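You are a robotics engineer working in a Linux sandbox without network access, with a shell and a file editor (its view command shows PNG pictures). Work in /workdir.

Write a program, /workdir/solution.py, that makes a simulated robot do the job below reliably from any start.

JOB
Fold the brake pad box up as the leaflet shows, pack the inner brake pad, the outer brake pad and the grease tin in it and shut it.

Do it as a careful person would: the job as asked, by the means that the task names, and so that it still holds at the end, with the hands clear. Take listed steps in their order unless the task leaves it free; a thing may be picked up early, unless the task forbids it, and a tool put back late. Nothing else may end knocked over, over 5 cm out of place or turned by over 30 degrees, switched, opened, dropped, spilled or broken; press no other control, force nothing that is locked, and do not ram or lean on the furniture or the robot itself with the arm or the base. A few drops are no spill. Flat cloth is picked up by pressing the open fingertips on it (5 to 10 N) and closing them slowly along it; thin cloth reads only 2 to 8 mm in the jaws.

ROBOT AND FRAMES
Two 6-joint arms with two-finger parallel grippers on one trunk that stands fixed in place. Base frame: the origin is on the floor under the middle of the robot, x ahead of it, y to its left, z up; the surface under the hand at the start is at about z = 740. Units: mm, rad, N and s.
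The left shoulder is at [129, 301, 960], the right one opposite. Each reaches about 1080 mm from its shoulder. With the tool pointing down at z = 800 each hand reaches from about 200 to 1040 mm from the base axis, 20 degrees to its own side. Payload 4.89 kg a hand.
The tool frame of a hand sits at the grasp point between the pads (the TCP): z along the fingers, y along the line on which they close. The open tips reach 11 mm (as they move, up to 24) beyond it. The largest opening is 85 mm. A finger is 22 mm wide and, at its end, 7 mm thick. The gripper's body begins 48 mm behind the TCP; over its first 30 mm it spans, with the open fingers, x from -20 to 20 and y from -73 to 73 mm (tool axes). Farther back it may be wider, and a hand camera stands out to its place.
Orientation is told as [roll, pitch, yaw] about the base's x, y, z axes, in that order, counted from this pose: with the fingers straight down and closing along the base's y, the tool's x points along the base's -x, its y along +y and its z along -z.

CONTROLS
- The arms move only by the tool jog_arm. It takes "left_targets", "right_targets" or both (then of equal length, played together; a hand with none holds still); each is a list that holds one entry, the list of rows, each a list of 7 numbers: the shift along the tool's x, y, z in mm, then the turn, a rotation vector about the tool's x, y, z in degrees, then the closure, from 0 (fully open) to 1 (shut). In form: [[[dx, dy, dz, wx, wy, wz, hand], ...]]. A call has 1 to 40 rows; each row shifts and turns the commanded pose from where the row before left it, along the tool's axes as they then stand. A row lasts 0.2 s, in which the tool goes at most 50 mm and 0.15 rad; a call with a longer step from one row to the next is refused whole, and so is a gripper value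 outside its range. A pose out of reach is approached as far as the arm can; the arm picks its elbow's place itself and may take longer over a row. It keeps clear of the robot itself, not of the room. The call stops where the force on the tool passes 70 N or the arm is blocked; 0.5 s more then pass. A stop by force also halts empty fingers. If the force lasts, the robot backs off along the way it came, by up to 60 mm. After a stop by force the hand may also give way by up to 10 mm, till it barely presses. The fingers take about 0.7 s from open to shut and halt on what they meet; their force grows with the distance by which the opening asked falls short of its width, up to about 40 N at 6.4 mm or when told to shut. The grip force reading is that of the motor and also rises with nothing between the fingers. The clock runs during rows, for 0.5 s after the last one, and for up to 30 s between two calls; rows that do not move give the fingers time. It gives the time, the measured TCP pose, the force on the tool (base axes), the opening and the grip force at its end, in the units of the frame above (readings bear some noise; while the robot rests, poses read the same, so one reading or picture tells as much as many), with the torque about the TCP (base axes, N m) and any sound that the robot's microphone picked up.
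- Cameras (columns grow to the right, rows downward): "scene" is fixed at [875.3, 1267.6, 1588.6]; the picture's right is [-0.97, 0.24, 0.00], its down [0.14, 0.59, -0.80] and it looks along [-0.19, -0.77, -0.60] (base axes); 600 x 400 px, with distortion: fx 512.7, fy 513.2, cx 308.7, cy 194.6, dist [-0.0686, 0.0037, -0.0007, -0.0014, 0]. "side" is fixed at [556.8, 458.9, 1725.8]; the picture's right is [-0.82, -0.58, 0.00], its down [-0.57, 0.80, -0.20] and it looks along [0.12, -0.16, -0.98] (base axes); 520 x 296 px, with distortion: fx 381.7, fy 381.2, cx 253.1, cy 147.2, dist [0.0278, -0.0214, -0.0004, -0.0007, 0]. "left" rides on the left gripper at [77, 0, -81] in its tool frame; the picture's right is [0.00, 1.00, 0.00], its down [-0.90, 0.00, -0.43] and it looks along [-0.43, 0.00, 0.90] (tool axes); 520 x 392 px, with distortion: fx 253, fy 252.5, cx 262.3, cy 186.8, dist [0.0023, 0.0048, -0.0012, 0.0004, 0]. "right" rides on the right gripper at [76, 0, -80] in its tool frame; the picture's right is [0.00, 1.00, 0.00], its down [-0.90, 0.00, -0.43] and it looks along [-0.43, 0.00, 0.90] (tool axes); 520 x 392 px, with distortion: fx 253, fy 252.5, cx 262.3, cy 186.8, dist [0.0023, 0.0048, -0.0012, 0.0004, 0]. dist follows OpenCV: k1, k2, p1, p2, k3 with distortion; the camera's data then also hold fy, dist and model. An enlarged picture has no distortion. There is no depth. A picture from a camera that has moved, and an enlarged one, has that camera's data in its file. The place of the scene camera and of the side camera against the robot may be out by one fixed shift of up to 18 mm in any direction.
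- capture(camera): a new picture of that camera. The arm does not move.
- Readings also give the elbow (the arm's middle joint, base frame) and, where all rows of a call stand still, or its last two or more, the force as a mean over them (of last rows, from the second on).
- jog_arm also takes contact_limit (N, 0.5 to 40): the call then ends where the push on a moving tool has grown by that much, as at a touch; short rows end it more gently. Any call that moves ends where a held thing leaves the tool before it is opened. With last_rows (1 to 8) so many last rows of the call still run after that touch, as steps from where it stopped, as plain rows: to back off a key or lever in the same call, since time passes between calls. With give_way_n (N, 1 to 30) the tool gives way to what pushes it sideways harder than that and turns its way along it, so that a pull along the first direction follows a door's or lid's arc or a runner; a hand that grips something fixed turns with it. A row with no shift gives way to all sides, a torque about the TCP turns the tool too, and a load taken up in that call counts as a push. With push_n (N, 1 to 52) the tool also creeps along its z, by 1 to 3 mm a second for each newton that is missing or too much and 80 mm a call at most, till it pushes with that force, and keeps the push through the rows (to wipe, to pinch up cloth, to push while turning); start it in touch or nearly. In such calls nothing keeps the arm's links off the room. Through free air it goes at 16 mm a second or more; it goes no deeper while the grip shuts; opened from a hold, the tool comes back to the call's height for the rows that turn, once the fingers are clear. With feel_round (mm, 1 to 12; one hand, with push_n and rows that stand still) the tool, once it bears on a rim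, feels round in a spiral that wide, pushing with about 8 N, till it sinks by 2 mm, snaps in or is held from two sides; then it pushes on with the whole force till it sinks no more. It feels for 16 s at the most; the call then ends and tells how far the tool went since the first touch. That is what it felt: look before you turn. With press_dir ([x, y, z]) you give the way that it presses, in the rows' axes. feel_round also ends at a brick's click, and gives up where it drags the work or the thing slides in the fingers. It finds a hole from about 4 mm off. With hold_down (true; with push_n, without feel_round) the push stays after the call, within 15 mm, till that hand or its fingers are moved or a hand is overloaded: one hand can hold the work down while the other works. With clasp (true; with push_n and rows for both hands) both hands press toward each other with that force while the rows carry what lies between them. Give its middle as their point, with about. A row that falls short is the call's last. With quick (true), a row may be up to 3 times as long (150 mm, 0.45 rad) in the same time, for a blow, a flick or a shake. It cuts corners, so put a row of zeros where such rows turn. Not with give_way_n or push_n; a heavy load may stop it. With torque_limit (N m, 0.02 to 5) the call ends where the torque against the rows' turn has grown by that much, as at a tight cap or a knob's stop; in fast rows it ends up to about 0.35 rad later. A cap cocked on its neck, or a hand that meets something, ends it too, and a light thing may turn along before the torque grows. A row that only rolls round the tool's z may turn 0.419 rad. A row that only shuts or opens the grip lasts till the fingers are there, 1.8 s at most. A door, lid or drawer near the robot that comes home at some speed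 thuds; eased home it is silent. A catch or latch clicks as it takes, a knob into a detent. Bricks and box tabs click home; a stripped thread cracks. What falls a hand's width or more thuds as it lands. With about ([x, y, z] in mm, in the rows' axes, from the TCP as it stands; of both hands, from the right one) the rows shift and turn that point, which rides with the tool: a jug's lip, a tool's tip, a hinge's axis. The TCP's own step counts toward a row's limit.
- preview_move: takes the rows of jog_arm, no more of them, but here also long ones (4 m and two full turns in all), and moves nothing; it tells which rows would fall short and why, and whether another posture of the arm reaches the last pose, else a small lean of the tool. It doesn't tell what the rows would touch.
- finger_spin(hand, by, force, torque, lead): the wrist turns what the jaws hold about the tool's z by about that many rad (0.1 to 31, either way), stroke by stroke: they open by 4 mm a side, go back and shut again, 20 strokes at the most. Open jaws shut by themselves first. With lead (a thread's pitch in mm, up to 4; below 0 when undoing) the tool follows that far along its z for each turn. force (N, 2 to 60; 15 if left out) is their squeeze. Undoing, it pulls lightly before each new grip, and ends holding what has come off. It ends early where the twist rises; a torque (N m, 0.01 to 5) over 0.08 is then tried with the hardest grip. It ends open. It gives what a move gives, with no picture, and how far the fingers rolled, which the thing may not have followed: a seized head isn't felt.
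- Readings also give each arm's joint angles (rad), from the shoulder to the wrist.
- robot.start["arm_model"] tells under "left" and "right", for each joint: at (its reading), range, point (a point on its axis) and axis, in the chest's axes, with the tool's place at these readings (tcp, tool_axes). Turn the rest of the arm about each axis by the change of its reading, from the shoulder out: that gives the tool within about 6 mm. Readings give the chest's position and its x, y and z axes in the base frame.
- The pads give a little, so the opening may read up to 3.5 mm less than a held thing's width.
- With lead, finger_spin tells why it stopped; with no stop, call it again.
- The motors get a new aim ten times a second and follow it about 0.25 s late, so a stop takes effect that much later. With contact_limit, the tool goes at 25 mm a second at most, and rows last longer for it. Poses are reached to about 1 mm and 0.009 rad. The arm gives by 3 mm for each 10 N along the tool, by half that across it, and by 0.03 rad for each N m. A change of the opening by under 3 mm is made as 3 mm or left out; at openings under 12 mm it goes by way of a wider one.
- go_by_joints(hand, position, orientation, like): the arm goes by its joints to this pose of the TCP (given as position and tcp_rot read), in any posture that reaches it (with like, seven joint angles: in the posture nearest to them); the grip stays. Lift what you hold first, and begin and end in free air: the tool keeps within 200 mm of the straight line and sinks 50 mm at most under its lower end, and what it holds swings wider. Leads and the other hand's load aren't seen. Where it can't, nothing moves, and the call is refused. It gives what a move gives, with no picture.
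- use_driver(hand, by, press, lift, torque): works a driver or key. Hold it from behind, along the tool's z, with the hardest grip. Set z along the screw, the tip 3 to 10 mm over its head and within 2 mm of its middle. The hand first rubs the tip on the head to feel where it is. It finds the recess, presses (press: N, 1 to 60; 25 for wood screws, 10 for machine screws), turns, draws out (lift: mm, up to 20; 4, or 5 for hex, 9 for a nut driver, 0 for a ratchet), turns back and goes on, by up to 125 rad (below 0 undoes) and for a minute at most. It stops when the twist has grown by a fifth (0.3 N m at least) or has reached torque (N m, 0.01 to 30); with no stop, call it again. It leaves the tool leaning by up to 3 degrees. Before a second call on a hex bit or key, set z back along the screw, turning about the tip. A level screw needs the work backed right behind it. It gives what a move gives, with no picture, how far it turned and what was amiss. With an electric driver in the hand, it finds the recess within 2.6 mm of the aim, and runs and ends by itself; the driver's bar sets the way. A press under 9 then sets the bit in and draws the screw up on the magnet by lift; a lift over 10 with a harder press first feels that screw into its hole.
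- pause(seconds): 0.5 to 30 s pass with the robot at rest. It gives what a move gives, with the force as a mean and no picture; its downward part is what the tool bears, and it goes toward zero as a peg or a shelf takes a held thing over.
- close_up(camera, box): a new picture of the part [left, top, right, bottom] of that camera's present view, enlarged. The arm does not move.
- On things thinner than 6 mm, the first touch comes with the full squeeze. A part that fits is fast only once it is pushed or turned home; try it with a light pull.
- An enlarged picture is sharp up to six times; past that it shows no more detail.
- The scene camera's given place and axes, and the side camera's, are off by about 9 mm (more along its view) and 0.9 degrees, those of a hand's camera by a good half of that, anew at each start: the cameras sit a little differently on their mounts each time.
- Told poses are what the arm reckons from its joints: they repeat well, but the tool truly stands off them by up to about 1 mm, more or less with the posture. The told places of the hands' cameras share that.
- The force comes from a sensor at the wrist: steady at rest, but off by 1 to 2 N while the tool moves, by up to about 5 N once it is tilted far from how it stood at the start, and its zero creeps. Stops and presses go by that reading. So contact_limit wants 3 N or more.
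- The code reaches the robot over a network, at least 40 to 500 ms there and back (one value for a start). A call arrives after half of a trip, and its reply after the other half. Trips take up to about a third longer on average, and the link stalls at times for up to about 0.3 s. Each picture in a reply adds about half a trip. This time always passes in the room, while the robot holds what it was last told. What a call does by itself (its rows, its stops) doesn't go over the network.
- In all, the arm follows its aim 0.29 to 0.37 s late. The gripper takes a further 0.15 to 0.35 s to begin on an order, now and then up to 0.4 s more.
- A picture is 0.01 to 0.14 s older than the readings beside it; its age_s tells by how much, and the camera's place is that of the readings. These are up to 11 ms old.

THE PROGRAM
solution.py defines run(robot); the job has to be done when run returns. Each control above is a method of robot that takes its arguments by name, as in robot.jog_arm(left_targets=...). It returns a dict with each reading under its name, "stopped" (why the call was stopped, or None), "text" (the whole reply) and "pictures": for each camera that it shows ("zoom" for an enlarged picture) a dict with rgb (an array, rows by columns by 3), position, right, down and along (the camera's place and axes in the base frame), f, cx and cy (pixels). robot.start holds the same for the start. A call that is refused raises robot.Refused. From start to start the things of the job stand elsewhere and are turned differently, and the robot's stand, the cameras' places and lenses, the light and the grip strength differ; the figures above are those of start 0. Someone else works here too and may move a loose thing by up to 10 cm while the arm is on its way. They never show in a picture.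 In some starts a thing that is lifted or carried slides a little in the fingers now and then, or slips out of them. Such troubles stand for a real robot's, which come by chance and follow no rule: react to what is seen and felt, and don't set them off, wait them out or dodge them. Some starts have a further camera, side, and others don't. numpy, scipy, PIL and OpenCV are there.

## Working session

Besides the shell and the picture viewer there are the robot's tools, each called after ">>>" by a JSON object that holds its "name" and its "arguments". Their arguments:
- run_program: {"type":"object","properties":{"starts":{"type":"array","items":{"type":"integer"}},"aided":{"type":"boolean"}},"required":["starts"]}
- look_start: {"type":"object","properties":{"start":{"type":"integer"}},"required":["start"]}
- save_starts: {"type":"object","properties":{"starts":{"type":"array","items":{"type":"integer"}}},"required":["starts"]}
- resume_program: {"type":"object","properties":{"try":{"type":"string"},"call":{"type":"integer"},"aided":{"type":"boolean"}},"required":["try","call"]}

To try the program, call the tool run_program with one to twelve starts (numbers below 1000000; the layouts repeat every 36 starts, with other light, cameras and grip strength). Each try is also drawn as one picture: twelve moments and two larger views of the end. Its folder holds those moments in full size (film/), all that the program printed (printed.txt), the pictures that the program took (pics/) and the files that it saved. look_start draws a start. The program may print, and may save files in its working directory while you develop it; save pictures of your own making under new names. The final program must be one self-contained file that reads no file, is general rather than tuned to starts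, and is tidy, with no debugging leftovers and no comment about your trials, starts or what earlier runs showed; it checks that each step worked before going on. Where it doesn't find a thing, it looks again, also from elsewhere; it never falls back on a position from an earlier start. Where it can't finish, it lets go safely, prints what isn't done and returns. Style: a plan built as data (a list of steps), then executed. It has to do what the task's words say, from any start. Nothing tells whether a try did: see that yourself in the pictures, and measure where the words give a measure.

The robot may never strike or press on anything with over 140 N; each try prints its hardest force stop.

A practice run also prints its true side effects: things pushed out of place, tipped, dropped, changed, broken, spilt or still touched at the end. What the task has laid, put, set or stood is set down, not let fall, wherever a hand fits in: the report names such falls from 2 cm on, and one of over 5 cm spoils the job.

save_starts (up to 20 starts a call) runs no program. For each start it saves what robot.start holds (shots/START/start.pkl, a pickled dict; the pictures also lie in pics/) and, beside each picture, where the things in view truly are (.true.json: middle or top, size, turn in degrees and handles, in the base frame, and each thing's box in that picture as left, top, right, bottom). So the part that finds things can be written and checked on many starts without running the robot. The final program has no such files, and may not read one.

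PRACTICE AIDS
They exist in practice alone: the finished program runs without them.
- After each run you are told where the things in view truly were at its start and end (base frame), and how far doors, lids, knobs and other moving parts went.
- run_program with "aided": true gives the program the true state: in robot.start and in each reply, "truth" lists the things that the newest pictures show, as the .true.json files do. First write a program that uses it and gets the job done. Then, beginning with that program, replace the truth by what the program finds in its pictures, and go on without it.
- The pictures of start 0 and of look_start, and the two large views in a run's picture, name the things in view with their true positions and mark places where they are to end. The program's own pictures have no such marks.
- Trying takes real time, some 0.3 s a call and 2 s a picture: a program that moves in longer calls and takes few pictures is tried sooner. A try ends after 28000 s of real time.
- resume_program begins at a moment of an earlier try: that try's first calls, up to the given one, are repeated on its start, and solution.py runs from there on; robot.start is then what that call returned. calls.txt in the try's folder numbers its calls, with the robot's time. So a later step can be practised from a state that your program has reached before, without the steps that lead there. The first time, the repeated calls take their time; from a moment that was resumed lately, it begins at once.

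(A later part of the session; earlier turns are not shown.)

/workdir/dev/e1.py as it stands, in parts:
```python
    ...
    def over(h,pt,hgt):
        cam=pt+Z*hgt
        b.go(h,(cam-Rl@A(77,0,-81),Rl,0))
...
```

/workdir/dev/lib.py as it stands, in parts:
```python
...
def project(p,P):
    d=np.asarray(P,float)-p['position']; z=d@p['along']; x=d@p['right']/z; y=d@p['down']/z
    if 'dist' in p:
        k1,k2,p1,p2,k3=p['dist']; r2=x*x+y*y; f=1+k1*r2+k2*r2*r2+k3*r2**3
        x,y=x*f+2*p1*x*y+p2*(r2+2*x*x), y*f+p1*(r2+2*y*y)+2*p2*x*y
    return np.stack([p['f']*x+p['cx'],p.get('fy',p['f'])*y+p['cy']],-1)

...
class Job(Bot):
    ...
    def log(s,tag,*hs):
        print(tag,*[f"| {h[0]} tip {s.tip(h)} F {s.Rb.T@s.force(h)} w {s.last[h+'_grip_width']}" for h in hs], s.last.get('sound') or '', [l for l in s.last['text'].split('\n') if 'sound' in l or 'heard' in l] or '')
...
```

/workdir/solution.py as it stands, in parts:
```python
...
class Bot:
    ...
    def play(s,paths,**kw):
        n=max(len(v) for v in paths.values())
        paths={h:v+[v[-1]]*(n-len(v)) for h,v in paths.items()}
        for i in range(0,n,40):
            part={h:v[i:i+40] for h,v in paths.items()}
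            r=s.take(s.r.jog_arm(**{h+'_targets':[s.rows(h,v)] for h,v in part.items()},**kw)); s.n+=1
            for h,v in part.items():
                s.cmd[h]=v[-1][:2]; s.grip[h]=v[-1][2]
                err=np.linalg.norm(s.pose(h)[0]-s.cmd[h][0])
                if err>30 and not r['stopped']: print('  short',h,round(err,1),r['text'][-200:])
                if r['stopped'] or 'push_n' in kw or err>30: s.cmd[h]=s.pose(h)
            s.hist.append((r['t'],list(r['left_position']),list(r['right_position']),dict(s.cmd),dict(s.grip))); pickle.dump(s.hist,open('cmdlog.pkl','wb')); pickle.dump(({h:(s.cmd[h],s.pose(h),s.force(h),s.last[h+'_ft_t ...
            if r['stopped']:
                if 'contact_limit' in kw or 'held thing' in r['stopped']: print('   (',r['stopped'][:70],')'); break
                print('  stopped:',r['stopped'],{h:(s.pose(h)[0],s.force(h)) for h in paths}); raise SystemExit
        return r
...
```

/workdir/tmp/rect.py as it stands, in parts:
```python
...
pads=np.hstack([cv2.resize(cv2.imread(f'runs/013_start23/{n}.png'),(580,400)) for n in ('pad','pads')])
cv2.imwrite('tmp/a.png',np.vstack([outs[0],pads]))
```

>>> {"name": "resume_program", "arguments": {"try": "046_start23", "call": 337, "aided": true}}

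```text
start 23: the program ran to its end; ended at 794 s after 49 calls; force stops 0; side effects: none; picture: runs/048_start23/film.png
truly, at the start (base frame, mm): brake pad box middle [624.0, -117.0, 741.0], turned 91.0 degrees; inner brake pad middle [1053.0, -308.0, 749.0], turned -116.0 degrees; brake pad box inside top [622.0, -117.0, 743.0], turned 91.0 degrees; outer brake pad middle [889.0, -267.0, 749.0], turned -6.0 degrees; grease tin middle [752.0, -313.0, 749.0], turned -32.0 degrees; box leaflet middle [718.0, -519.0, 873.0], turned -178.0 degrees; brake pad box right back ear middle [527.0, -6.0, 741.0], turned to 0.0 degrees (shut 90.0, open 0.0); brake pad box right side middle [622.0, -4.0, 741.0], turned to 0.0 degrees (shut 90.0, open 0.0); brake pad box right lid wing middle [433.0, -17.0, 741.0], turned to 0.0 degrees (shut 90.0, open 0.0); brake pad box back wall middle [528.0, -119.0, 741.0], turned to -0.0 degrees (shut 90.0, open 0.0); brake pad box right front ear middle [720.0, -3.0, 741.0], turned to -0.0 degrees (shut 90.0, open 0.0); brake pad box lid middle [438.0, -120.0, 741.0], turned to 0.0 degrees (shut 90.0, open 0.0); brake pad box front wall middle [720.0, -116.0, 741.0], turned to -0.0 degrees (shut 90.0, open 0.0); brake pad box left back ear middle [531.0, -231.0, 741.0], turned to 0.0 degrees (shut 90.0, open 0.0); brake pad box wall top middle [745.0, -115.0, 741.0], turned to -0.0 degrees (shut 90.0, open 0.0); brake pad box left side middle [626.0, -230.0, 741.0], turned to 0.0 degrees (shut 90.0, open 0.0)
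truly, at the end (base frame, mm): brake pad box middle [635.0, -118.0, 741.0], turned 95.0 degrees; inner brake pad middle [631.0, -69.0, 752.0], turned 4.0 degrees; brake pad box inside top [633.0, -118.0, 743.0], turned 95.0 degrees; outer brake pad middle [640.0, -167.0, 752.0], turned -175.0 degrees; grease tin middle [633.0, -121.0, 752.0], turned 54.0 degrees; brake pad box wall top middle [706.0, -112.0, 785.0], turned to 90.3 degrees (shut 90.0, open 0.0); brake pad box front wall middle [709.0, -112.0, 763.0], turned to 89.3 degrees (shut 90.0, open 0.0); brake pad box inner wall middle [702.0, -112.0, 763.0], turned to 88.8 degrees (shut 90.0, open 0.0); brake pad box lid middle [628.0, -119.0, 781.0], turned to 95.4 degrees (shut 90.0, open 0.0); brake pad box right side middle [628.0, -27.0, 763.0], turned to 90.9 degrees (shut 90.0, open 0.0); brake pad box right lid wing middle [623.0, -34.0, 765.0], turned to 99.1 degrees (shut 90.0, open 0.0); brake pad box left side middle [643.0, -209.0, 763.0], turned to 90.5 degrees (shut 90.0, open 0.0); brake pad box left lid wing middle [637.0, -203.0, 765.0], turned to 98.5 degrees (shut 90.0, open 0.0); brake pad box back wall middle [560.0, -124.0, 763.0], turned to 87.3 degrees (shut 90.0, open 0.0); brake pad box right back ear middle [559.0, -58.0, 762.0], turned to 89.4 degrees (shut 90.0, open 0.0); brake pad box left back ear middle [570.0, -191.0, 763.0], turned to 89.4 degrees (shut 90.0, open 0.0)
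truly, parts that move: brake pad box right back ear turns from 90 (shut) to 0 (open) degrees: 0 at the start, 0 to 90 on the way, 89.4 at the end; brake pad box right side turns from 90 (shut) to 0 (open) degrees: 0 at the start, 0 to 91 on the way, 90.9 at the end; brake pad box right lid wing turns from 90 (shut) to 0 (open) degrees: 0 at the start, 0 to 99.1 on the way, 99.1 at the end; brake pad box back wall turns from 90 (shut) to 0 (open) degrees: -0 at the start, -0 to 90.6 on the way, 87.3 at the end; brake pad box right front ear turns from 90 (shut) to 0 (open) degrees: -0 at the start, -0 to -0 on the way, -0 at the end; brake pad box lid turns from 90 (shut) to 0 (open) degrees: 0 at the start, 0 to 95.4 on the way, 95.4 at the end; brake pad box front wall turns from 90 (shut) to 0 (open) degrees: -0 at the start, -0 to 89.3 on the way, 89.3 at the end; brake pad box left back ear turns from 90 (shut) to 0 (open) degrees: 0 at the start, 0 to 90 on the way, 89.4 at the end
cmd restored
    box [ 634.7 -118.2] 94.9 tilt 0 {'L lid wing': 98, 'lid flap': 57, 'lid': 27, 'L back ear': 87, 'L side': 90, 'R lid wing': 99, 'back wall': 48, 'L front ear': 90, 'R side': 91, 'wall top': 90}
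stop | l tip [  -0.  -126.3   56.9] F [ 0.3 -0.3 -0.2] w 0.0  
pre | r tip [  0.7 133.   50.5] F [1.2 0.1 2.9] w 0.0  
      [98.5, 99.1, 57.4, 32.1, 46.2, None, None, 86.8, 87.3] [ 635.  -118.3]
(88, 34, 31, 25) | r tip [ 1.4 70.4 66.9] F [0.1 0.1 0.4] w 0.0  
      [98.5, 99.1, 57.4, 34.6, 87.2, None, None, 89.4, 89.4] [ 635.  -118.3]
(90, 42, 64, 22) | r tip [ 1.4 42.5 89.1] F [0.8 0.4 0.5] w 0.0  
      [98.5, 99.1, 57.3, 41.0, 90.5, None, None, 89.9, 89.9] [ 635.  -118.3]
(90, 55, 68, 20) | r tip [ 1.5 28.6 82.2] F [0.4 0.2 1.6] w 0.0  
      [98.5, 99.1, 57.3, 53.4, 90.6, None, None, 90.0, 90.0] [ 635.  -118.3]
(90, 66, 70, 18) | r tip [ 1.4 20.6 71.7] F [-0.5  0.2  1.7] w 0.0  
      [98.5, 99.1, 57.3, 64.7, 90.6, None, None, 90.0, 90.0] [ 635.  -118.3]
resume 748.9
      [98.5, 99.1, 57.3, 64.7, 90.6, None, None, 90.0, 90.0] [ 635.  -118.3]
tucked | r tip [ 2.  13.5 55.1] F [0.1 0.9 3.2] w 0.0 | l tip [  -0.9 -101.7   49.5] F [ 0.   0.  -0.7] w 0.0  
      [98.5, 99.1, 95.3, 82.4, 90.6, None, None, 90.0, 90.0] [ 635. -118.]
(90, 86, 74, 14) | r tip [ 1.3 10.7 49.5] F [1.2 0.5 2.9] w 0.0  
      [98.5, 99.1, 91.6, 88.4, 90.3, None, 90.9, 89.7, 89.7] [ 634.9 -118. ]
(90, 91, 76, 10) | r tip [ 1.8  8.4 44.7] F [-0.5  1.   4.8] w 0.0  
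      [98.5, 99.1, 84.6, 95.0, 87.7, 90.5, 90.9, 89.4, 89.4] [ 635. -118.]
(90, 94, 78, 10) | r tip [ 1.6  6.5 44.6] F [-0.1  1.7 12.6] w 0.0  
      [98.5, 99.1, None, 92.2, 90.5, 90.5, 90.9, 89.9, 89.9] [ 635. -118.]
      [98.5, 99.1, None, 95.4, 87.3, None, 90.9, 89.4, 89.4] [ 634.9 -118. ]
      [98.5, 99.1, None, 95.4, 87.3, None, 90.9, 89.4, 89.4] [ 634.9 -118. ]
  short left 455.7 right_elbow: [234.8, -359.0, 1342.9]
left joints allow a turn about the tool's z of: [0.349, -5.585]
chest position: [-0.0, -0.1, 959.9]
chest axes: [[1.0, 0.0, 0.0], [0.0, 1.0, 0.0], [0.0, 0.0, 1.0]]
      [98.5, 99.1, None, 95.4, 87.3, 90.5, 90.9, None, 89.4] [ 635. -118.]
```

View /workdir/runs/048_start23/v2.png

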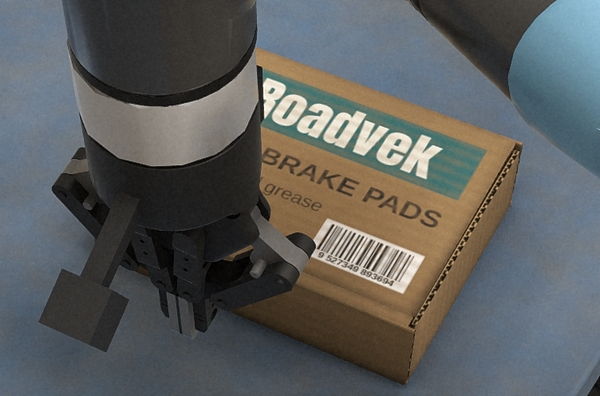

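```bash
cd /workdir
tail -30 runs/048_start23/calls.txt | cut -c1-200
```

```text
357 747.0 s capture
358 748.9 s jog_arm
359 749.2 s capture
360 749.7 s capture
361 753.3 s jog_arm
362 753.7 s capture
363 754.3 s capture
364 756.5 s jog_arm
365 758.0 s jog_arm
366 758.3 s capture
367 758.8 s capture
368 760.5 s jog_arm
369 760.8 s capture
370 761.3 s capture
371 762.8 s jog_arm
372 763.0 s capture
373 763.6 s capture
374 770.5 s pause
375 775.1 s jog_arm
376 775.5 s capture
377 776.0 s capture
378 787.0 s pause
379 787.4 s capture
380 787.9 s capture
381 789.2 s jog_arm
382 792.1 s jog_arm
383 792.5 s capture
384 792.9 s capture
385 793.5 s capture
386 793.9 s close_up
```

```bash
cd /workdir; cat tmp/top.py; cat tmp/geo.py | head -60; python3 -c "
import pickle
s=pickle.load(open('shots/0/start.pkl','rb')); print(s.keys()); print({k:(v if k!='rgb' else v.shape) for k,v in s['pictures']['left'].items()}); print(s['text'][-600:]); print(s['arm_model'].keys())
import json; print(json.dumps(json.load(open('shots/0/pics/000_scene.true.json'))['things'][:4])[:1500])"
```

```text
import json,pickle,numpy as np,cv2
def project(p,P):
    d=P-p['position']; z=d@p['along']; x=d@p['right']/z; y=d@p['down']/z
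    if 'dist' in p:
        k1,k2,p1,p2,k3=p['dist']; r2=x*x+y*y; f=1+k1*r2+k2*r2*r2+k3*r2**3
        x,y=x*f+2*p1*x*y+p2*(r2+2*x*x), y*f+p1*(r2+2*y*y)+2*p2*x*y
        bad=(z<=0)|(r2>2.2)
    else: bad=z<=0
    u=p['f']*x+p['cx']; v=p.get('fy',p['f'])*y+p['cy']
    u[bad]=-100
    return u,v
if __name__=='__main__':
  ims=[]
  for s in range(36):
    st=pickle.load(open(f'shots/{s}/start.pkl','rb'))
    X,Y=np.meshgrid(np.arange(1300,0,-4.),np.arange(800,-800,-4.),indexing='ij')
    P=np.stack([X,Y,X*0+741],-1)
    out=None
    for c in ['scene','side']:
        p=st['pictures'][c]; u,v=project(p,P)
        im=cv2.remap(p['rgb'][:,:,::-1].copy(),u.astype('f4'),v.astype('f4'),cv2.INTER_LINEAR)
        out=im if out is None else np.where(out.sum(-1,keepdims=True)==0,im,out)
    out=np.ascontiguousarray(out)
    for y in (420,-420): cv2.circle(out,((800-y)//4,(1300-60)//4),920//4,(0,255,0),1)
    cv2.putText(out,str(s),(5,25),0,0.8,(0,255,255),2)
    ims.append(out)
  for k in range(2):
    L=ims[k*18:k*18+18]+[ims[0]*0]*2
    cv2.imwrite(f'tmp/top{k}.png',np.vstack([np.hstack(L[r*5:r*5+5]) for r in range(4)]))
import json,pickle,numpy as np,collections
acc=collections.defaultdict(lambda: collections.defaultdict(list))
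cnt=collections.Counter()
out={}
for s in range(36):
    st=pickle.load(open(f'shots/{s}/start.pkl','rb'))
    T={}
    for c in st['pictures']:
        for x in json.load(open(f'shots/{s}/pics/000_{c}.true.json'))['things']: T[x['name']]=x
    b=T['brake pad box']
    # direction to the back from lid & inner wall
    y=np.radians(b['yaw']); u=np.array([np.cos(y),np.sin(y)]); v=np.array([-u[1],u[0]])
    c=np.array(b['centre'][:2])
    out[s]=(c.tolist(),float(np.degrees(np.arctan2(u[1],u[0]))))
    for n,x in T.items():
        if 'box' not in n: continue
        cnt[n]+=1
        for k in ['centre','pivot','top']:
            if k in x:
                d=np.array(x[k][:2])-c; acc[n][k].append([d@u,d@v,x[k][2]])
        if 'handles' in x:
            d=np.array(x['handles'][0][:2])-c; acc[n]['h'].append([d@u,d@v,x['handles'][0][2]])
        if 'axis' in x:
            d=np.array(x['axis'][:2]); acc[n]['axis'].append([d@u,d@v,0])
    print(s,b['yaw'],round(out[s][1],1),end=' | ')
print()
for n in sorted(acc):
    print(n,cnt[n],{k:(np.round(np.mean(v,0),2).tolist(),np.round(np.std(v,0),1).max()) for k,v in acc[n].items()})
json.dump(out,open('tmp/boxposes.json','w'))
dict_keys(['stopped', 'text', 't', 'left_position', 'left_tcp_rot', 'left_contact_force', 'left_ft_torque', 'left_grip_width', 'left_grasp_force', 'left_joint angles', 'left_elbow', 'right_position', 'right_tcp_rot', 'right_contact_force', 'right_ft_torque', 'right_grip_width', 'right_grasp_force', 'right_joint angles', 'right_elbow', 'chest position', 'chest axes', 'pictures', 'arm_model'])
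{'position': array([ 438.7,  529.8, 1059.6]), 'right': array([1.1e-03, 1.0e+00, 7.0e-04]), 'down': array([ 0.902 , -0.0013,  0.4319]), 'along': array([ 4.319e-01,  2.000e-04, -9.020e-01]), 'f': 253.0, 'cx': 262.3, 'cy': 186.8, 'fy': 252.5, 'dist': array([ 0.0023,  0.0048, -0.0012,  0.0004,  0.    ]), 'model': 'radial', 'age_s': 0.109, 'rgb': (392, 520, 3)}
ct_force: [0.0, 0.0, 0.0]
left_ft_torque: [0.0, 0.0, 0.0]
left_grip_width: 85.2
left_grasp_force: 0.1
left_joint angles: [-0.527, -0.016, 0.0, 2.019, 2.004, 1.571, -0.527]
left_elbow: [58.1, 411.0, 1385.0]
right_position: [560.8, -13.3, 991.6]
right_tcp_rot: [0.0, -0.002, -0.002]
right_contact_force: [0.0, 0.0, 0.0]
right_ft_torque: [0.0, 0.0, 0.0]
right_grip_width: 85.2
right_grasp_force: 0.1
right_joint angles: [0.473, 0.38, 0.0, 1.503, 1.885, 1.571, 0.475]
right_elbow: [196.9, -342.1, 1355.0]
chest position: [-0.1, -0.0, 960.1]
chest axes: [[1.0, 0.0, 0.0], [0.0, 1.0, 0.0], [0.0, 0.0, 1.0]]
dict_keys(['left', 'right'])
[{"name": "brake pad box", "centre": [580.0, 357.0, 741.0], "size": [183.0, 148.0, 3.0], "yaw": 125.0, "tilt": 0, "foot_top_z": [740.0, 743.0], "box": [294, 206, 388, 269]}, {"name": "inner brake pad", "centre": [867.0, 470.0, 749.0], "size": [108.0, 45.0, 18.0], "yaw": -142.0, "tilt": 0, "foot_top_z": [740.0, 758.0], "box": [211, 270, 250, 304]}, {"name": "brake pad box inside", "top": [579.0, 356.0, 743.0], "size": [156.0, 111.0], "yaw": 125.0}, {"name": "outer brake pad", "centre": [796.0, 250.0, 749.0], "size": [108.0, 45.0, 18.0], "yaw": 107.0, "tilt": 0, "foot_top_z": [740.0, 758.0], "box": [234, 207, 261, 234]}]
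```

View /workdir/tmp/top0.png

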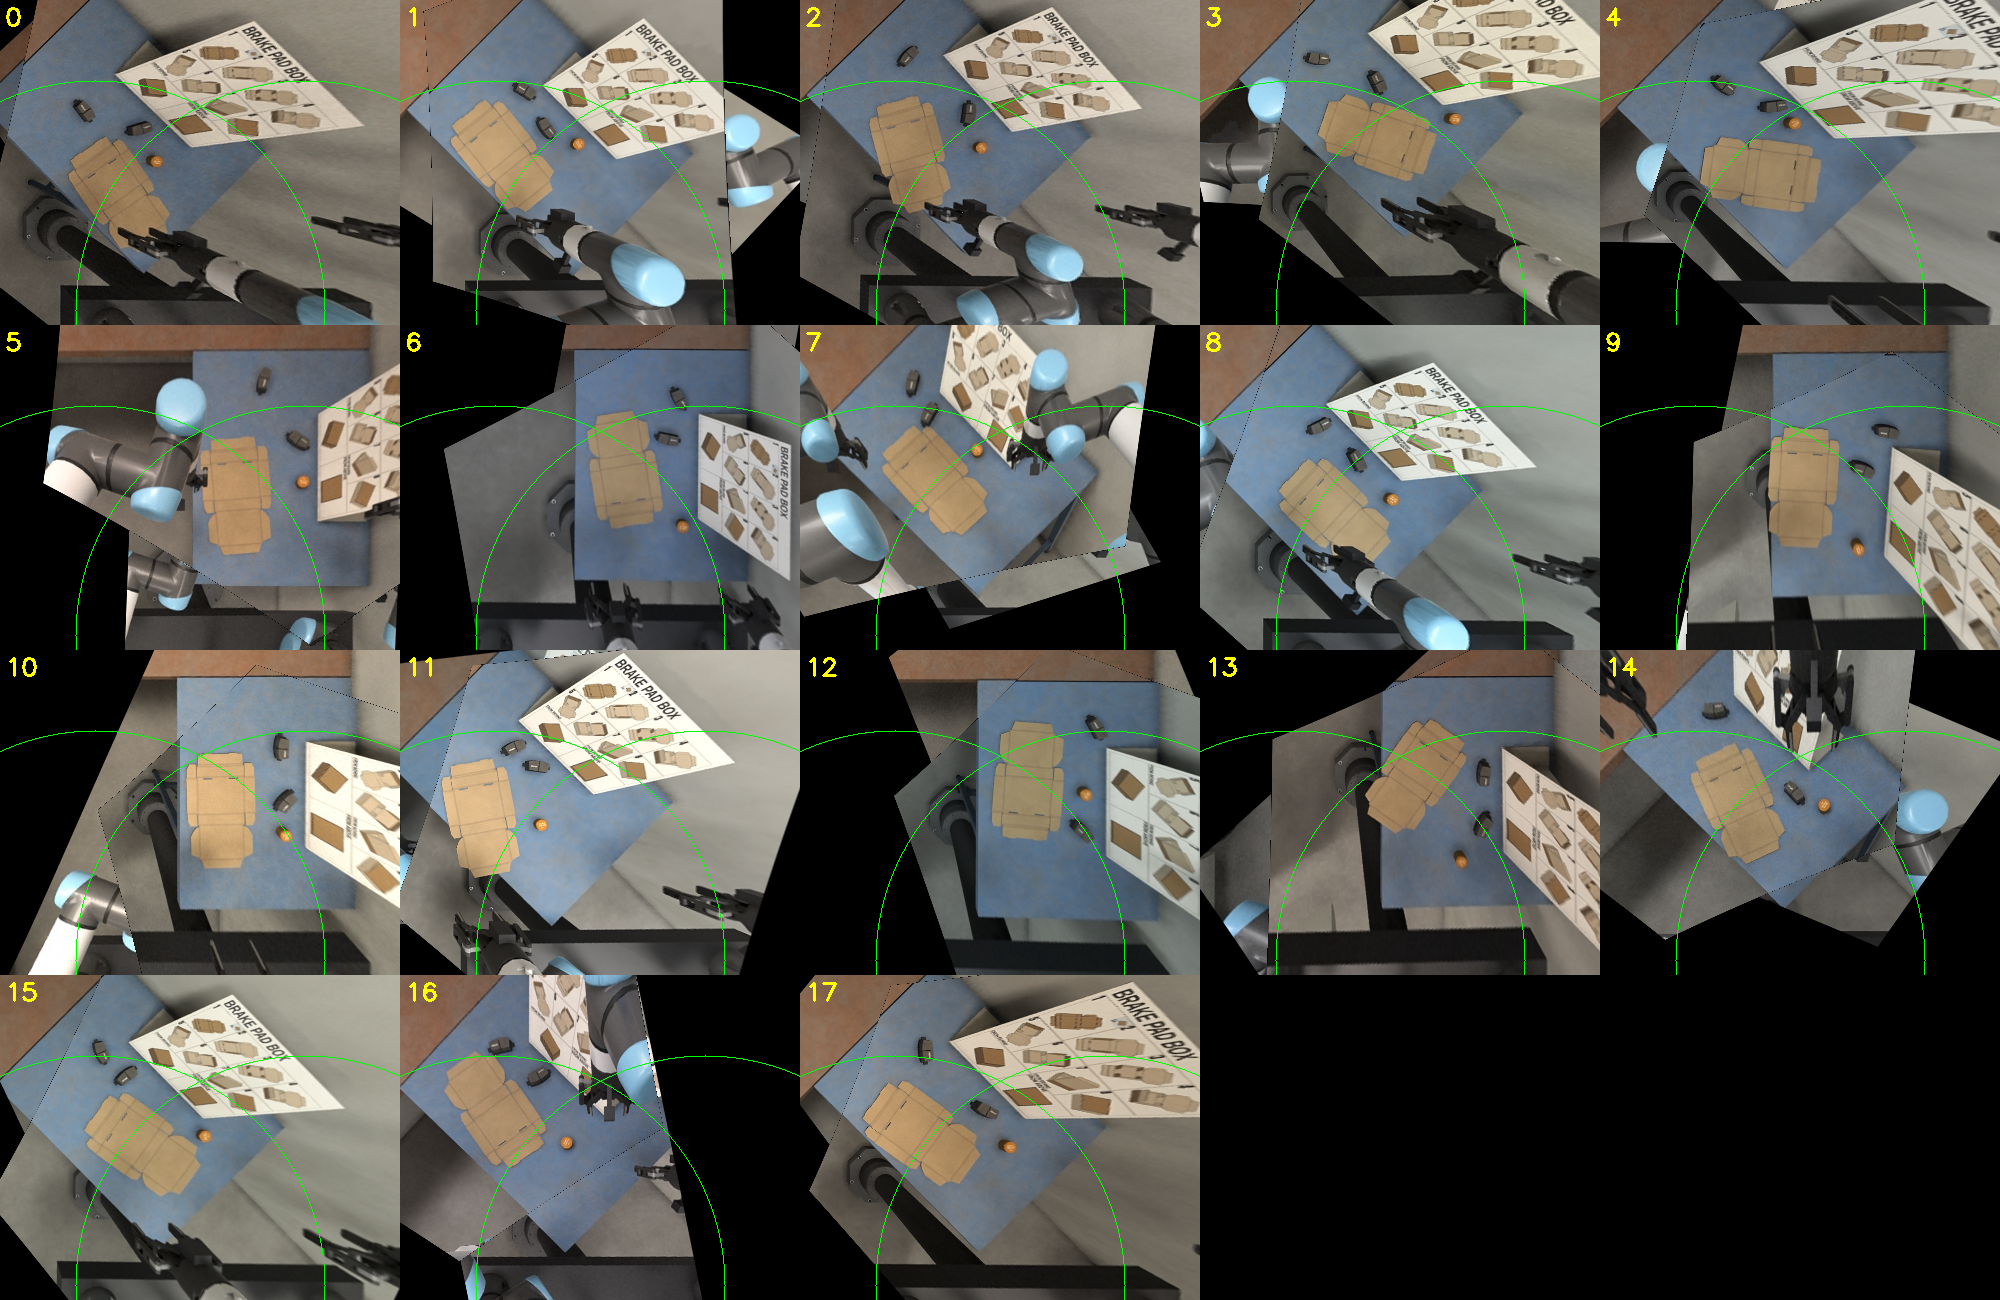

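```bash
cd /workdir; cat > tmp/col.py <<'EOF'
import sys,pickle,json,numpy as np,cv2
sys.path.insert(0,'tmp'); from lay import L; from top import project
np.set_printoptions(precision=2,suppress=True)
print(set(tuple(T['brake pad box']['foot_top_z']) for T in L.values()), set(tuple(T['brake pad box']['size']) for T in L.values()))
out={k:[] for k in ('card','table','tin','pad','leaf')}
for s in range(36):
    st=pickle.load(open(f'shots/{s}/start.pkl','rb')); T=L[s]
    b=T['brake pad box']; y=np.radians(b['yaw']); u=np.array([np.cos(y),np.sin(y),0]); v=np.array([-u[1],u[0],0]); c=np.array(b['centre'])
    for cam,p in st['pictures'].items():
        names=[t['name'] for t in json.load(open(f'shots/{s}/pics/000_{cam}.true.json'))['things']]
        def col(P):
            uu,vv=project(p,np.array(P,float)); ok=(uu>0)&(vv>0)&(uu<p['rgb'].shape[1]-1)&(vv<p['rgb'].shape[0]-1)
            return np.median(p['rgb'][vv[ok].round().astype(int),uu[ok].round().astype(int)],0) if ok.mean()>.7 else None
        g=[(i,j) for i in np.linspace(-1,1,7) for j in np.linspace(-1,1,7)]
        def add(k,x):
            if x is not None: out[k].append([*x,s,list(st['pictures']).index(cam)])
        if 'brake pad box' in names: add('card',col([c+u*80*i+v*60*j for i,j in g]))
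        for n,k in (('grease tin','tin'),('inner brake pad','pad')):
            if n in names:
                q=np.array(T[n]['centre']); add(k,col([q+[12*i,12*j,8] for i,j in g]))
                if k=='tin': add('table',col([q+[60*np.cos(a),60*np.sin(a),-9] for a in np.arange(0,6.3,.2)]))
        if 'box leaflet' in names and cam=='scene': q=np.array(T['box leaflet']['centre']); add('leaf',col([q+[60*i,60*j,0] for i,j in g]))
for k,v in out.items():
    v=np.array(v); l=np.log(v[:,:3]+1)
    print(k,len(v),'\n lum',np.percentile(v[:,:3].mean(1),[0,5,25,50,75,95,100]),'\n r-b',np.percentile(l[:,0]-l[:,2],[0,5,25,50,75,95,100]),'\n g-(r+b)/2',np.percentile(l[:,1]-(l[:,0]+l[:,2])/2,[0,5,25,50,75,95,100]))
ims=[]
for s in range(36):
    st=pickle.load(open(f'shots/{s}/start.pkl','rb')); im=cv2.resize(st['pictures']['scene']['rgb'][:,:,::-1],(300,200),interpolation=cv2.INTER_AREA).copy(); cv2.putText(im,str(s),(5,20),0,.6,(0,255,255),2); ims.append(im)
cv2.imwrite('tmp/a.png',np.vstack([np.hstack(ims[i*6:i*6+6]) for i in range(6)]))
print([ (s,[int(x) for x in pickle.load(open(f'shots/{s}/start.pkl','rb'))['left_position']],[int(x) for x in pickle.load(open(f'shots/{s}/start.pkl','rb'))['right_position']]) for s in range(0,36,3)])
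EOF
python3 tmp/col.py
```

```text
{(740.0, 743.0)} {(183.0, 148.0, 3.0)}
card 130 
 lum [ 64.67 116.82 127.67 138.83 147.25 174.1  205.33] 
 r-b [-0.02  0.39  0.46  0.49  0.53  0.58  0.61] 
 g-(r+b)/2 [0.01 0.04 0.06 0.07 0.08 0.09 0.11]
table 125 
 lum [ 73.83  87.9  100.   111.67 121.17 144.17 161.5 ] 
 r-b [-0.58 -0.35 -0.3  -0.26 -0.22 -0.13  0.03] 
 g-(r+b)/2 [-0.04 -0.02 -0.    0.01  0.02  0.03  0.1 ]
tin 132 
 lum [ 30.    73.78 102.67 117.17 138.08 165.05 200.  ] 
 r-b [-0.39 -0.16  0.56  0.86  0.98  1.18  1.37] 
 g-(r+b)/2 [-0.12 -0.05  0.01  0.07  0.12  0.17  0.24]
pad 141 
 lum [ 10.67  24.67  64.67  78.    89.   106.   127.  ] 
 r-b [-0.33 -0.11  0.06  0.12  0.16  0.22  0.28] 
 g-(r+b)/2 [-0.09 -0.02  0.    0.01  0.03  0.05  0.09]
leaf 15 
 lum [ 95.67 127.63 156.5  171.67 189.83 213.93 222.33] 
 r-b [0.03 0.03 0.07 0.13 0.18 0.24 0.3 ] 
 g-(r+b)/2 [-0.07 -0.02  0.01  0.02  0.02  0.03  0.04]
[(0, [515, 530, 978], [560, -13, 991]), (3, [646, 291, 1005], [675, -278, 1036]), (6, [559, 37, 1082], [470, -382, 989]), (9, [640, 87, 1010], [508, -428, 1009]), (12, [546, 128, 1070], [639, -406, 1015]), (15, [550, 394, 1034], [560, -2, 1058]), (18, [467, 403, 1046], [558, -50, 1081]), (21, [476, 532, 1069], [559, -36, 1047]), (24, [515, 361, 1066], [641, -79, 1004]), (27, [584, 131, 978], [486, -345, 999]), (30, [481, 489, 1037], [473, 27, 1006]), (33, [538, 501, 1047], [549, -114, 1033])]
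```

View /workdir/tmp/a.png

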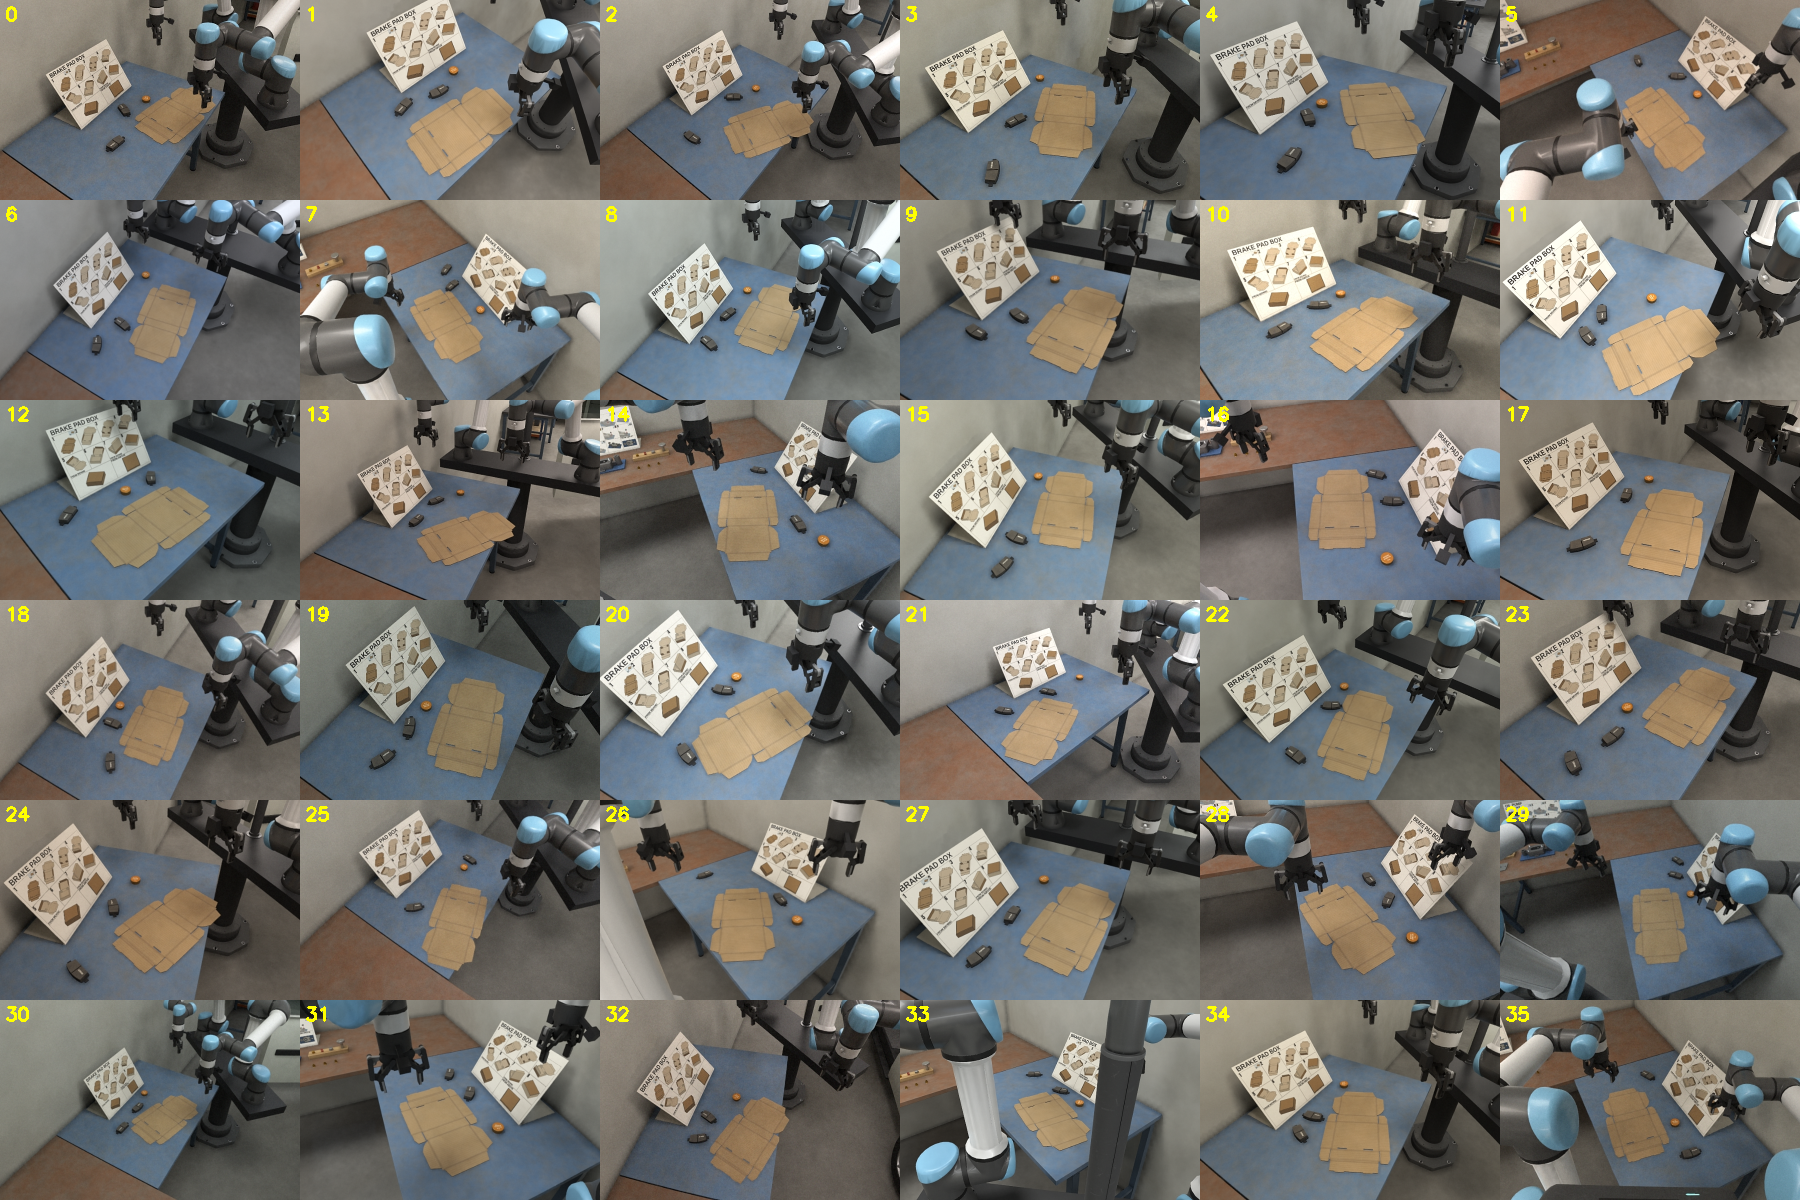

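```bash
cd /workdir; python3 -c "
import pickle,numpy as np
s=pickle.load(open('shots/0/start.pkl','rb')); print(s['arm_model']['left'])"; mkdir -p src; cat > src/a_base.py <<'EOF'
"""Fold the brake pad box, pack the two pads and the grease tin, and shut it.

Lengths are in mm, angles in degrees. A hand's pose is (tip, R): the point where the shut
fingers end, and the tool's axes. The box frame has its origin on the table under the middle
of the box's floor, y towards the lid and z up.
"""
import itertools
from collections import namedtuple

import cv2
import numpy as np
from scipy.optimize import least_squares
from scipy.spatial.transform import Rotation

X, Y, Z = np.eye(3)
HANDS = ('left', 'right')
OTHER = {'left': 'right', 'right': 'left'}
SIGN = {'left': 1, 'right': -1}
TOOL_DOWN = np.diag([-1., 1., -1.])
TIP = 24.
FULL_OPENING = 85.2


class Trouble(Exception):
    """A step can't go on the way it was planned."""


# ---------------------------------------------------------------- geometry

def vec(*parts):
    return np.array(parts, float)


def unit(v):
    return v / np.linalg.norm(v)


def sin(deg):
    return np.sin(np.radians(deg))


def cos(deg):
    return np.cos(np.radians(deg))


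def heading(deg):
    return vec(cos(deg), sin(deg), 0)


def bearing(v):
    return np.degrees(np.arctan2(v[1], v[0]))


def wrap(deg):
    return (deg + 180) % 360 - 180


def rot(axis, deg):
    return Rotation.from_rotvec(unit(axis) * np.radians(deg)).as_matrix()


def tool(camera_side, lean_to=None, lean=0):
    """Axes of a tool that points down, with its x to camera_side and its wrist leant over."""
    R = np.column_stack([camera_side, np.cross(camera_side, Z), -Z])
    return rot(np.cross(Z, lean_to), lean) @ R if lean else R


def stack(poses):
    return np.array([p[0] for p in poses]), np.array([p[1] for p in poses])


def finger_shortfall(opening):
    """How far the fingertips stay behind the tip point at this opening."""
    return 57 - np.sqrt(57.5 ** 2 - (37 - (FULL_OPENING - opening) / 2) ** 2)


# ---------------------------------------------------------------- the arms' shape

# Balls that cover the gripper: tool x, tool y, height over the tip, radius.
GRIPPER = np.array([
    (0, 0, 13, 13), (0, 0, 32, 15), (0, 17, 56, 18), (0, -17, 56, 18), (0, 44, 90, 20),
    (0, -44, 90, 20), (0, 0, 88, 22), (0, 28, 116, 22), (0, -28, 116, 22), (-38, 0, 127, 22),
    (82, 0, 127, 26), (52, 0, 152, 14), (0, 0, 150, 41), (0, 0, 188, 41), (0, 0, 226, 41)], float)
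LINK_RADII = vec(42, 42, 42, 42, 42, 42, 42, 42, 42, 42, 44, 48, 60, 60, 60, 52, 52, 52, 52, 62)
RADII = np.concatenate([GRIPPER[:, 3], LINK_RADII])
JOINT_STIFFNESS = vec(2000, 2000, 2000, 500, 500, 500)


def gripper_balls(tips, Rs):
    return tips[:, None] + np.einsum('nij,kj->nki', Rs, GRIPPER[:, :3] * (1, 1, -1))


class Posture:
    """Where an arm's joints and links lie for a row of hand poses."""

    def __init__(self, hand, tips, Rs):
        s = SIGN[hand]
        self.z = z = Rs[:, :, 2]
        self.wrist = wrist = tips - 266 * z
        self.shoulder = shoulder = vec(60, 420 * s, 960) + 0 * tips
        out = wrist - shoulder
        radius = np.maximum(np.hypot(out[:, 0], out[:, 1]), 135)
        pan = np.arctan2(out[:, 1], out[:, 0]) + s * np.arcsin(134 / radius)
        ahead = np.stack([np.cos(pan), np.sin(pan), 0 * pan], 1)
        self.across = across = s * np.cross(ahead, Z)
        bend = -s * np.cross(z, across)
        self.bend = bend = bend / np.linalg.norm(bend, axis=1, keepdims=True)
        self.knuckle = knuckle = wrist - 100 * bend
        far, high = ((knuckle - shoulder) * ahead).sum(1), knuckle[:, 2] - 960
        span = np.hypot(far, high)
        fold = np.arccos(np.clip((span ** 2 - 425 ** 2 - 392 ** 2) / (2 * 425 * 392), -1, 1))
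        rise = np.arctan2(far, high) - np.arctan2(392 * np.sin(fold), 425 + 392 * np.cos(fold))
        self.elbow = elbow = shoulder + 425 * (np.sin(rise)[:, None] * ahead + np.cos(rise)[:, None] * Z)
        self.pan = np.degrees(pan)
        roll = np.degrees(np.arctan2((Rs[:, :, 1] * bend).sum(1), -(Rs[:, :, 0] * bend).sum(1)))
        self.slack = np.minimum.reduce([3 * (812 - span), far - 170, 5 * (172 - abs(roll))])
        fore, upper = knuckle - 130 * across, elbow + 138 * across
        links = [wrist + 8 * z, wrist - 22 * z, wrist + 20 * bend, wrist - 50 * bend, knuckle + 20 * across,
                 knuckle - 50 * across, fore - 20 * across]
        links += [fore + (elbow - fore) * k for k in (.15, .32, .49, .66, .83)]
        links += [elbow, elbow + 80 * across, upper + 10 * across]
        links += [upper + (shoulder - elbow) * k for k in (.2, .4, .6, .8, 1)]
        self.balls = np.concatenate([gripper_balls(tips, Rs), np.stack(links, 1)], 1)

    def compliance(self):
        """How far the tip gives for each newton, in the first of the poses."""
        z, tip = self.z[0], self.wrist[0] + 266 * self.z[0]
        axes = ((Z, self.shoulder), (self.across[0], self.shoulder), (self.across[0], self.elbow),
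                (self.across[0], self.knuckle), (self.bend[0], self.wrist), (z, self.wrist))
        J = np.array([np.cross(axis, tip - point[0]) for axis, point in axes]).T
        return .85 * (J / JOINT_STIFFNESS @ J.T / 1000 + .17 * np.eye(3) + .13 * np.outer(z, z))


def gaps(a, ra, b, rb):
    """Smallest gap between each set of balls in a and the balls b."""
    d2 = (a * a).sum(-1)[..., None] + (b * b).sum(-1) - 2 * a @ b.T
    return (np.sqrt(np.maximum(d2, 0)) - ra[:, None] - rb).min((-1, -2))
EOF
cat > tmp/t1.py <<'EOF'
def pose(r,h):
    R=Rotation.from_euler('xyz',r[h+'_tcp_rot']).as_matrix()@TOOL_DOWN
    return np.array(r[h+'_position'])+TIP*R[:,2],R
def rows(cur,goal,n,g=1.):
    p,R=cur; q,Q=goal; rv=Rotation.from_matrix(Q@R.T).as_rotvec(); out=[]; P=[]
    a,Ra=p-TIP*R[:,2],R
    for i in range(1,n+1):
        Rb=Rotation.from_rotvec(rv*i/n).as_matrix()@R; t=p+(q-p)*i/n; b=t-TIP*Rb[:,2]
        out.append([*map(float,Ra.T@(b-a)),*map(float,np.degrees(Rotation.from_matrix(Ra.T@Rb).as_rotvec())),g]); a,Ra=b,Rb; P.append((t,Rb))
    return out,P
def run(robot):
    import time,re
    np.set_printoptions(suppress=True,precision=1)
    r=robot.start; rng=np.random.default_rng(1)
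    def go(h,goal):
        nonlocal r
        r=robot.jog_arm(**{h+'_targets':[rows(pose(r,h),goal,30)[0]]})
        if np.linalg.norm(pose(r,h)[0]-goal[0])>5: print('MISS',h,r['stopped'],r['text'][:300])
    first=True
    for k in range(14):
        go('right',(vec(450,-300,1000),TOOL_DOWN))
        c=vec(rng.uniform(450,750),rng.uniform(-50,300),900)
        go('left',(c,tool(heading(rng.uniform(60,260)),heading(rng.uniform(0,360)),rng.uniform(0,20))))
        L=Posture('left',*stack([pose(r,'left')])).balls[0]
        for j in range(3):
            Q=tool(heading(rng.uniform(90,310)),heading(rng.uniform(0,360)),rng.uniform(0,15))
            goal=c+vec(rng.uniform(-260,100),rng.uniform(0,200),rng.uniform(-20,20))
            a,P=rows(pose(r,'right'),(goal,Q),40)
            t=robot.preview_move(right_targets=[a])
            po=Posture('right',*stack(P)); g=gaps(po.balls,RADII,L,RADII)
            if first: print(t.keys(),t['text']); first=False
            m=re.search(r'[Rr]ows? (\d+)',t['text'])
            i=int(m.group(1))-1 if m else None
            if i is not None:
                d=np.linalg.norm(po.balls[i][:,None]-L[None],axis=2)-RADII[:,None]-RADII
                print(k,j,i,g[max(0,i-2):i+1],np.unravel_index(d.argmin(),d.shape),round(po.slack[i]),t['text'][:130].replace('\n',' '))
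            else: print(k,j,'free, min gap',g.min().round(),t['text'][:60])
EOF
cat src/a_base.py tmp/t1.py > solution.py
```

```text
{'at': [-0.52726, -0.01571, 0.0, 2.01952, 2.00381, 1.5708, -0.52796], 'range': [[-2.96706, 2.96706], [-1.65806, 1.95477], [0.0, 0.0], [0.03491, 2.86234], [-1.15192, 4.76475], [-2.96706, 2.96706], [-3.05433, 3.05433]], 'point': [[60.0, 420.0, 0.0], [129.4, 300.7, 0.0], [129.4, 300.7, 0.0], [57.8, 410.6, 424.9], [365.3, 589.6, 260.5], [429.2, 479.9, 260.5], [515.6, 530.2, 160.5]], 'axis': [[0.0, 0.0, -1.0], [-0.5032, 0.8642, 0.0], [0.0, 0.0, 0.0], [-0.5032, 0.8642, 0.0], [0.5032, -0.8642, 0.0], [0.8642, 0.5032, 0.0001], [-0.0001, -0.0001, 1.0]], 'slides': [False, False, False, False, False, False, False], 'tcp': [515.6, 530.2, 18.5], 'tool_axes': [[-1.0, 0.0006, -0.0001], [0.0006, 1.0, 0.0001], [0.0001, 0.0001, -1.0]]}
```

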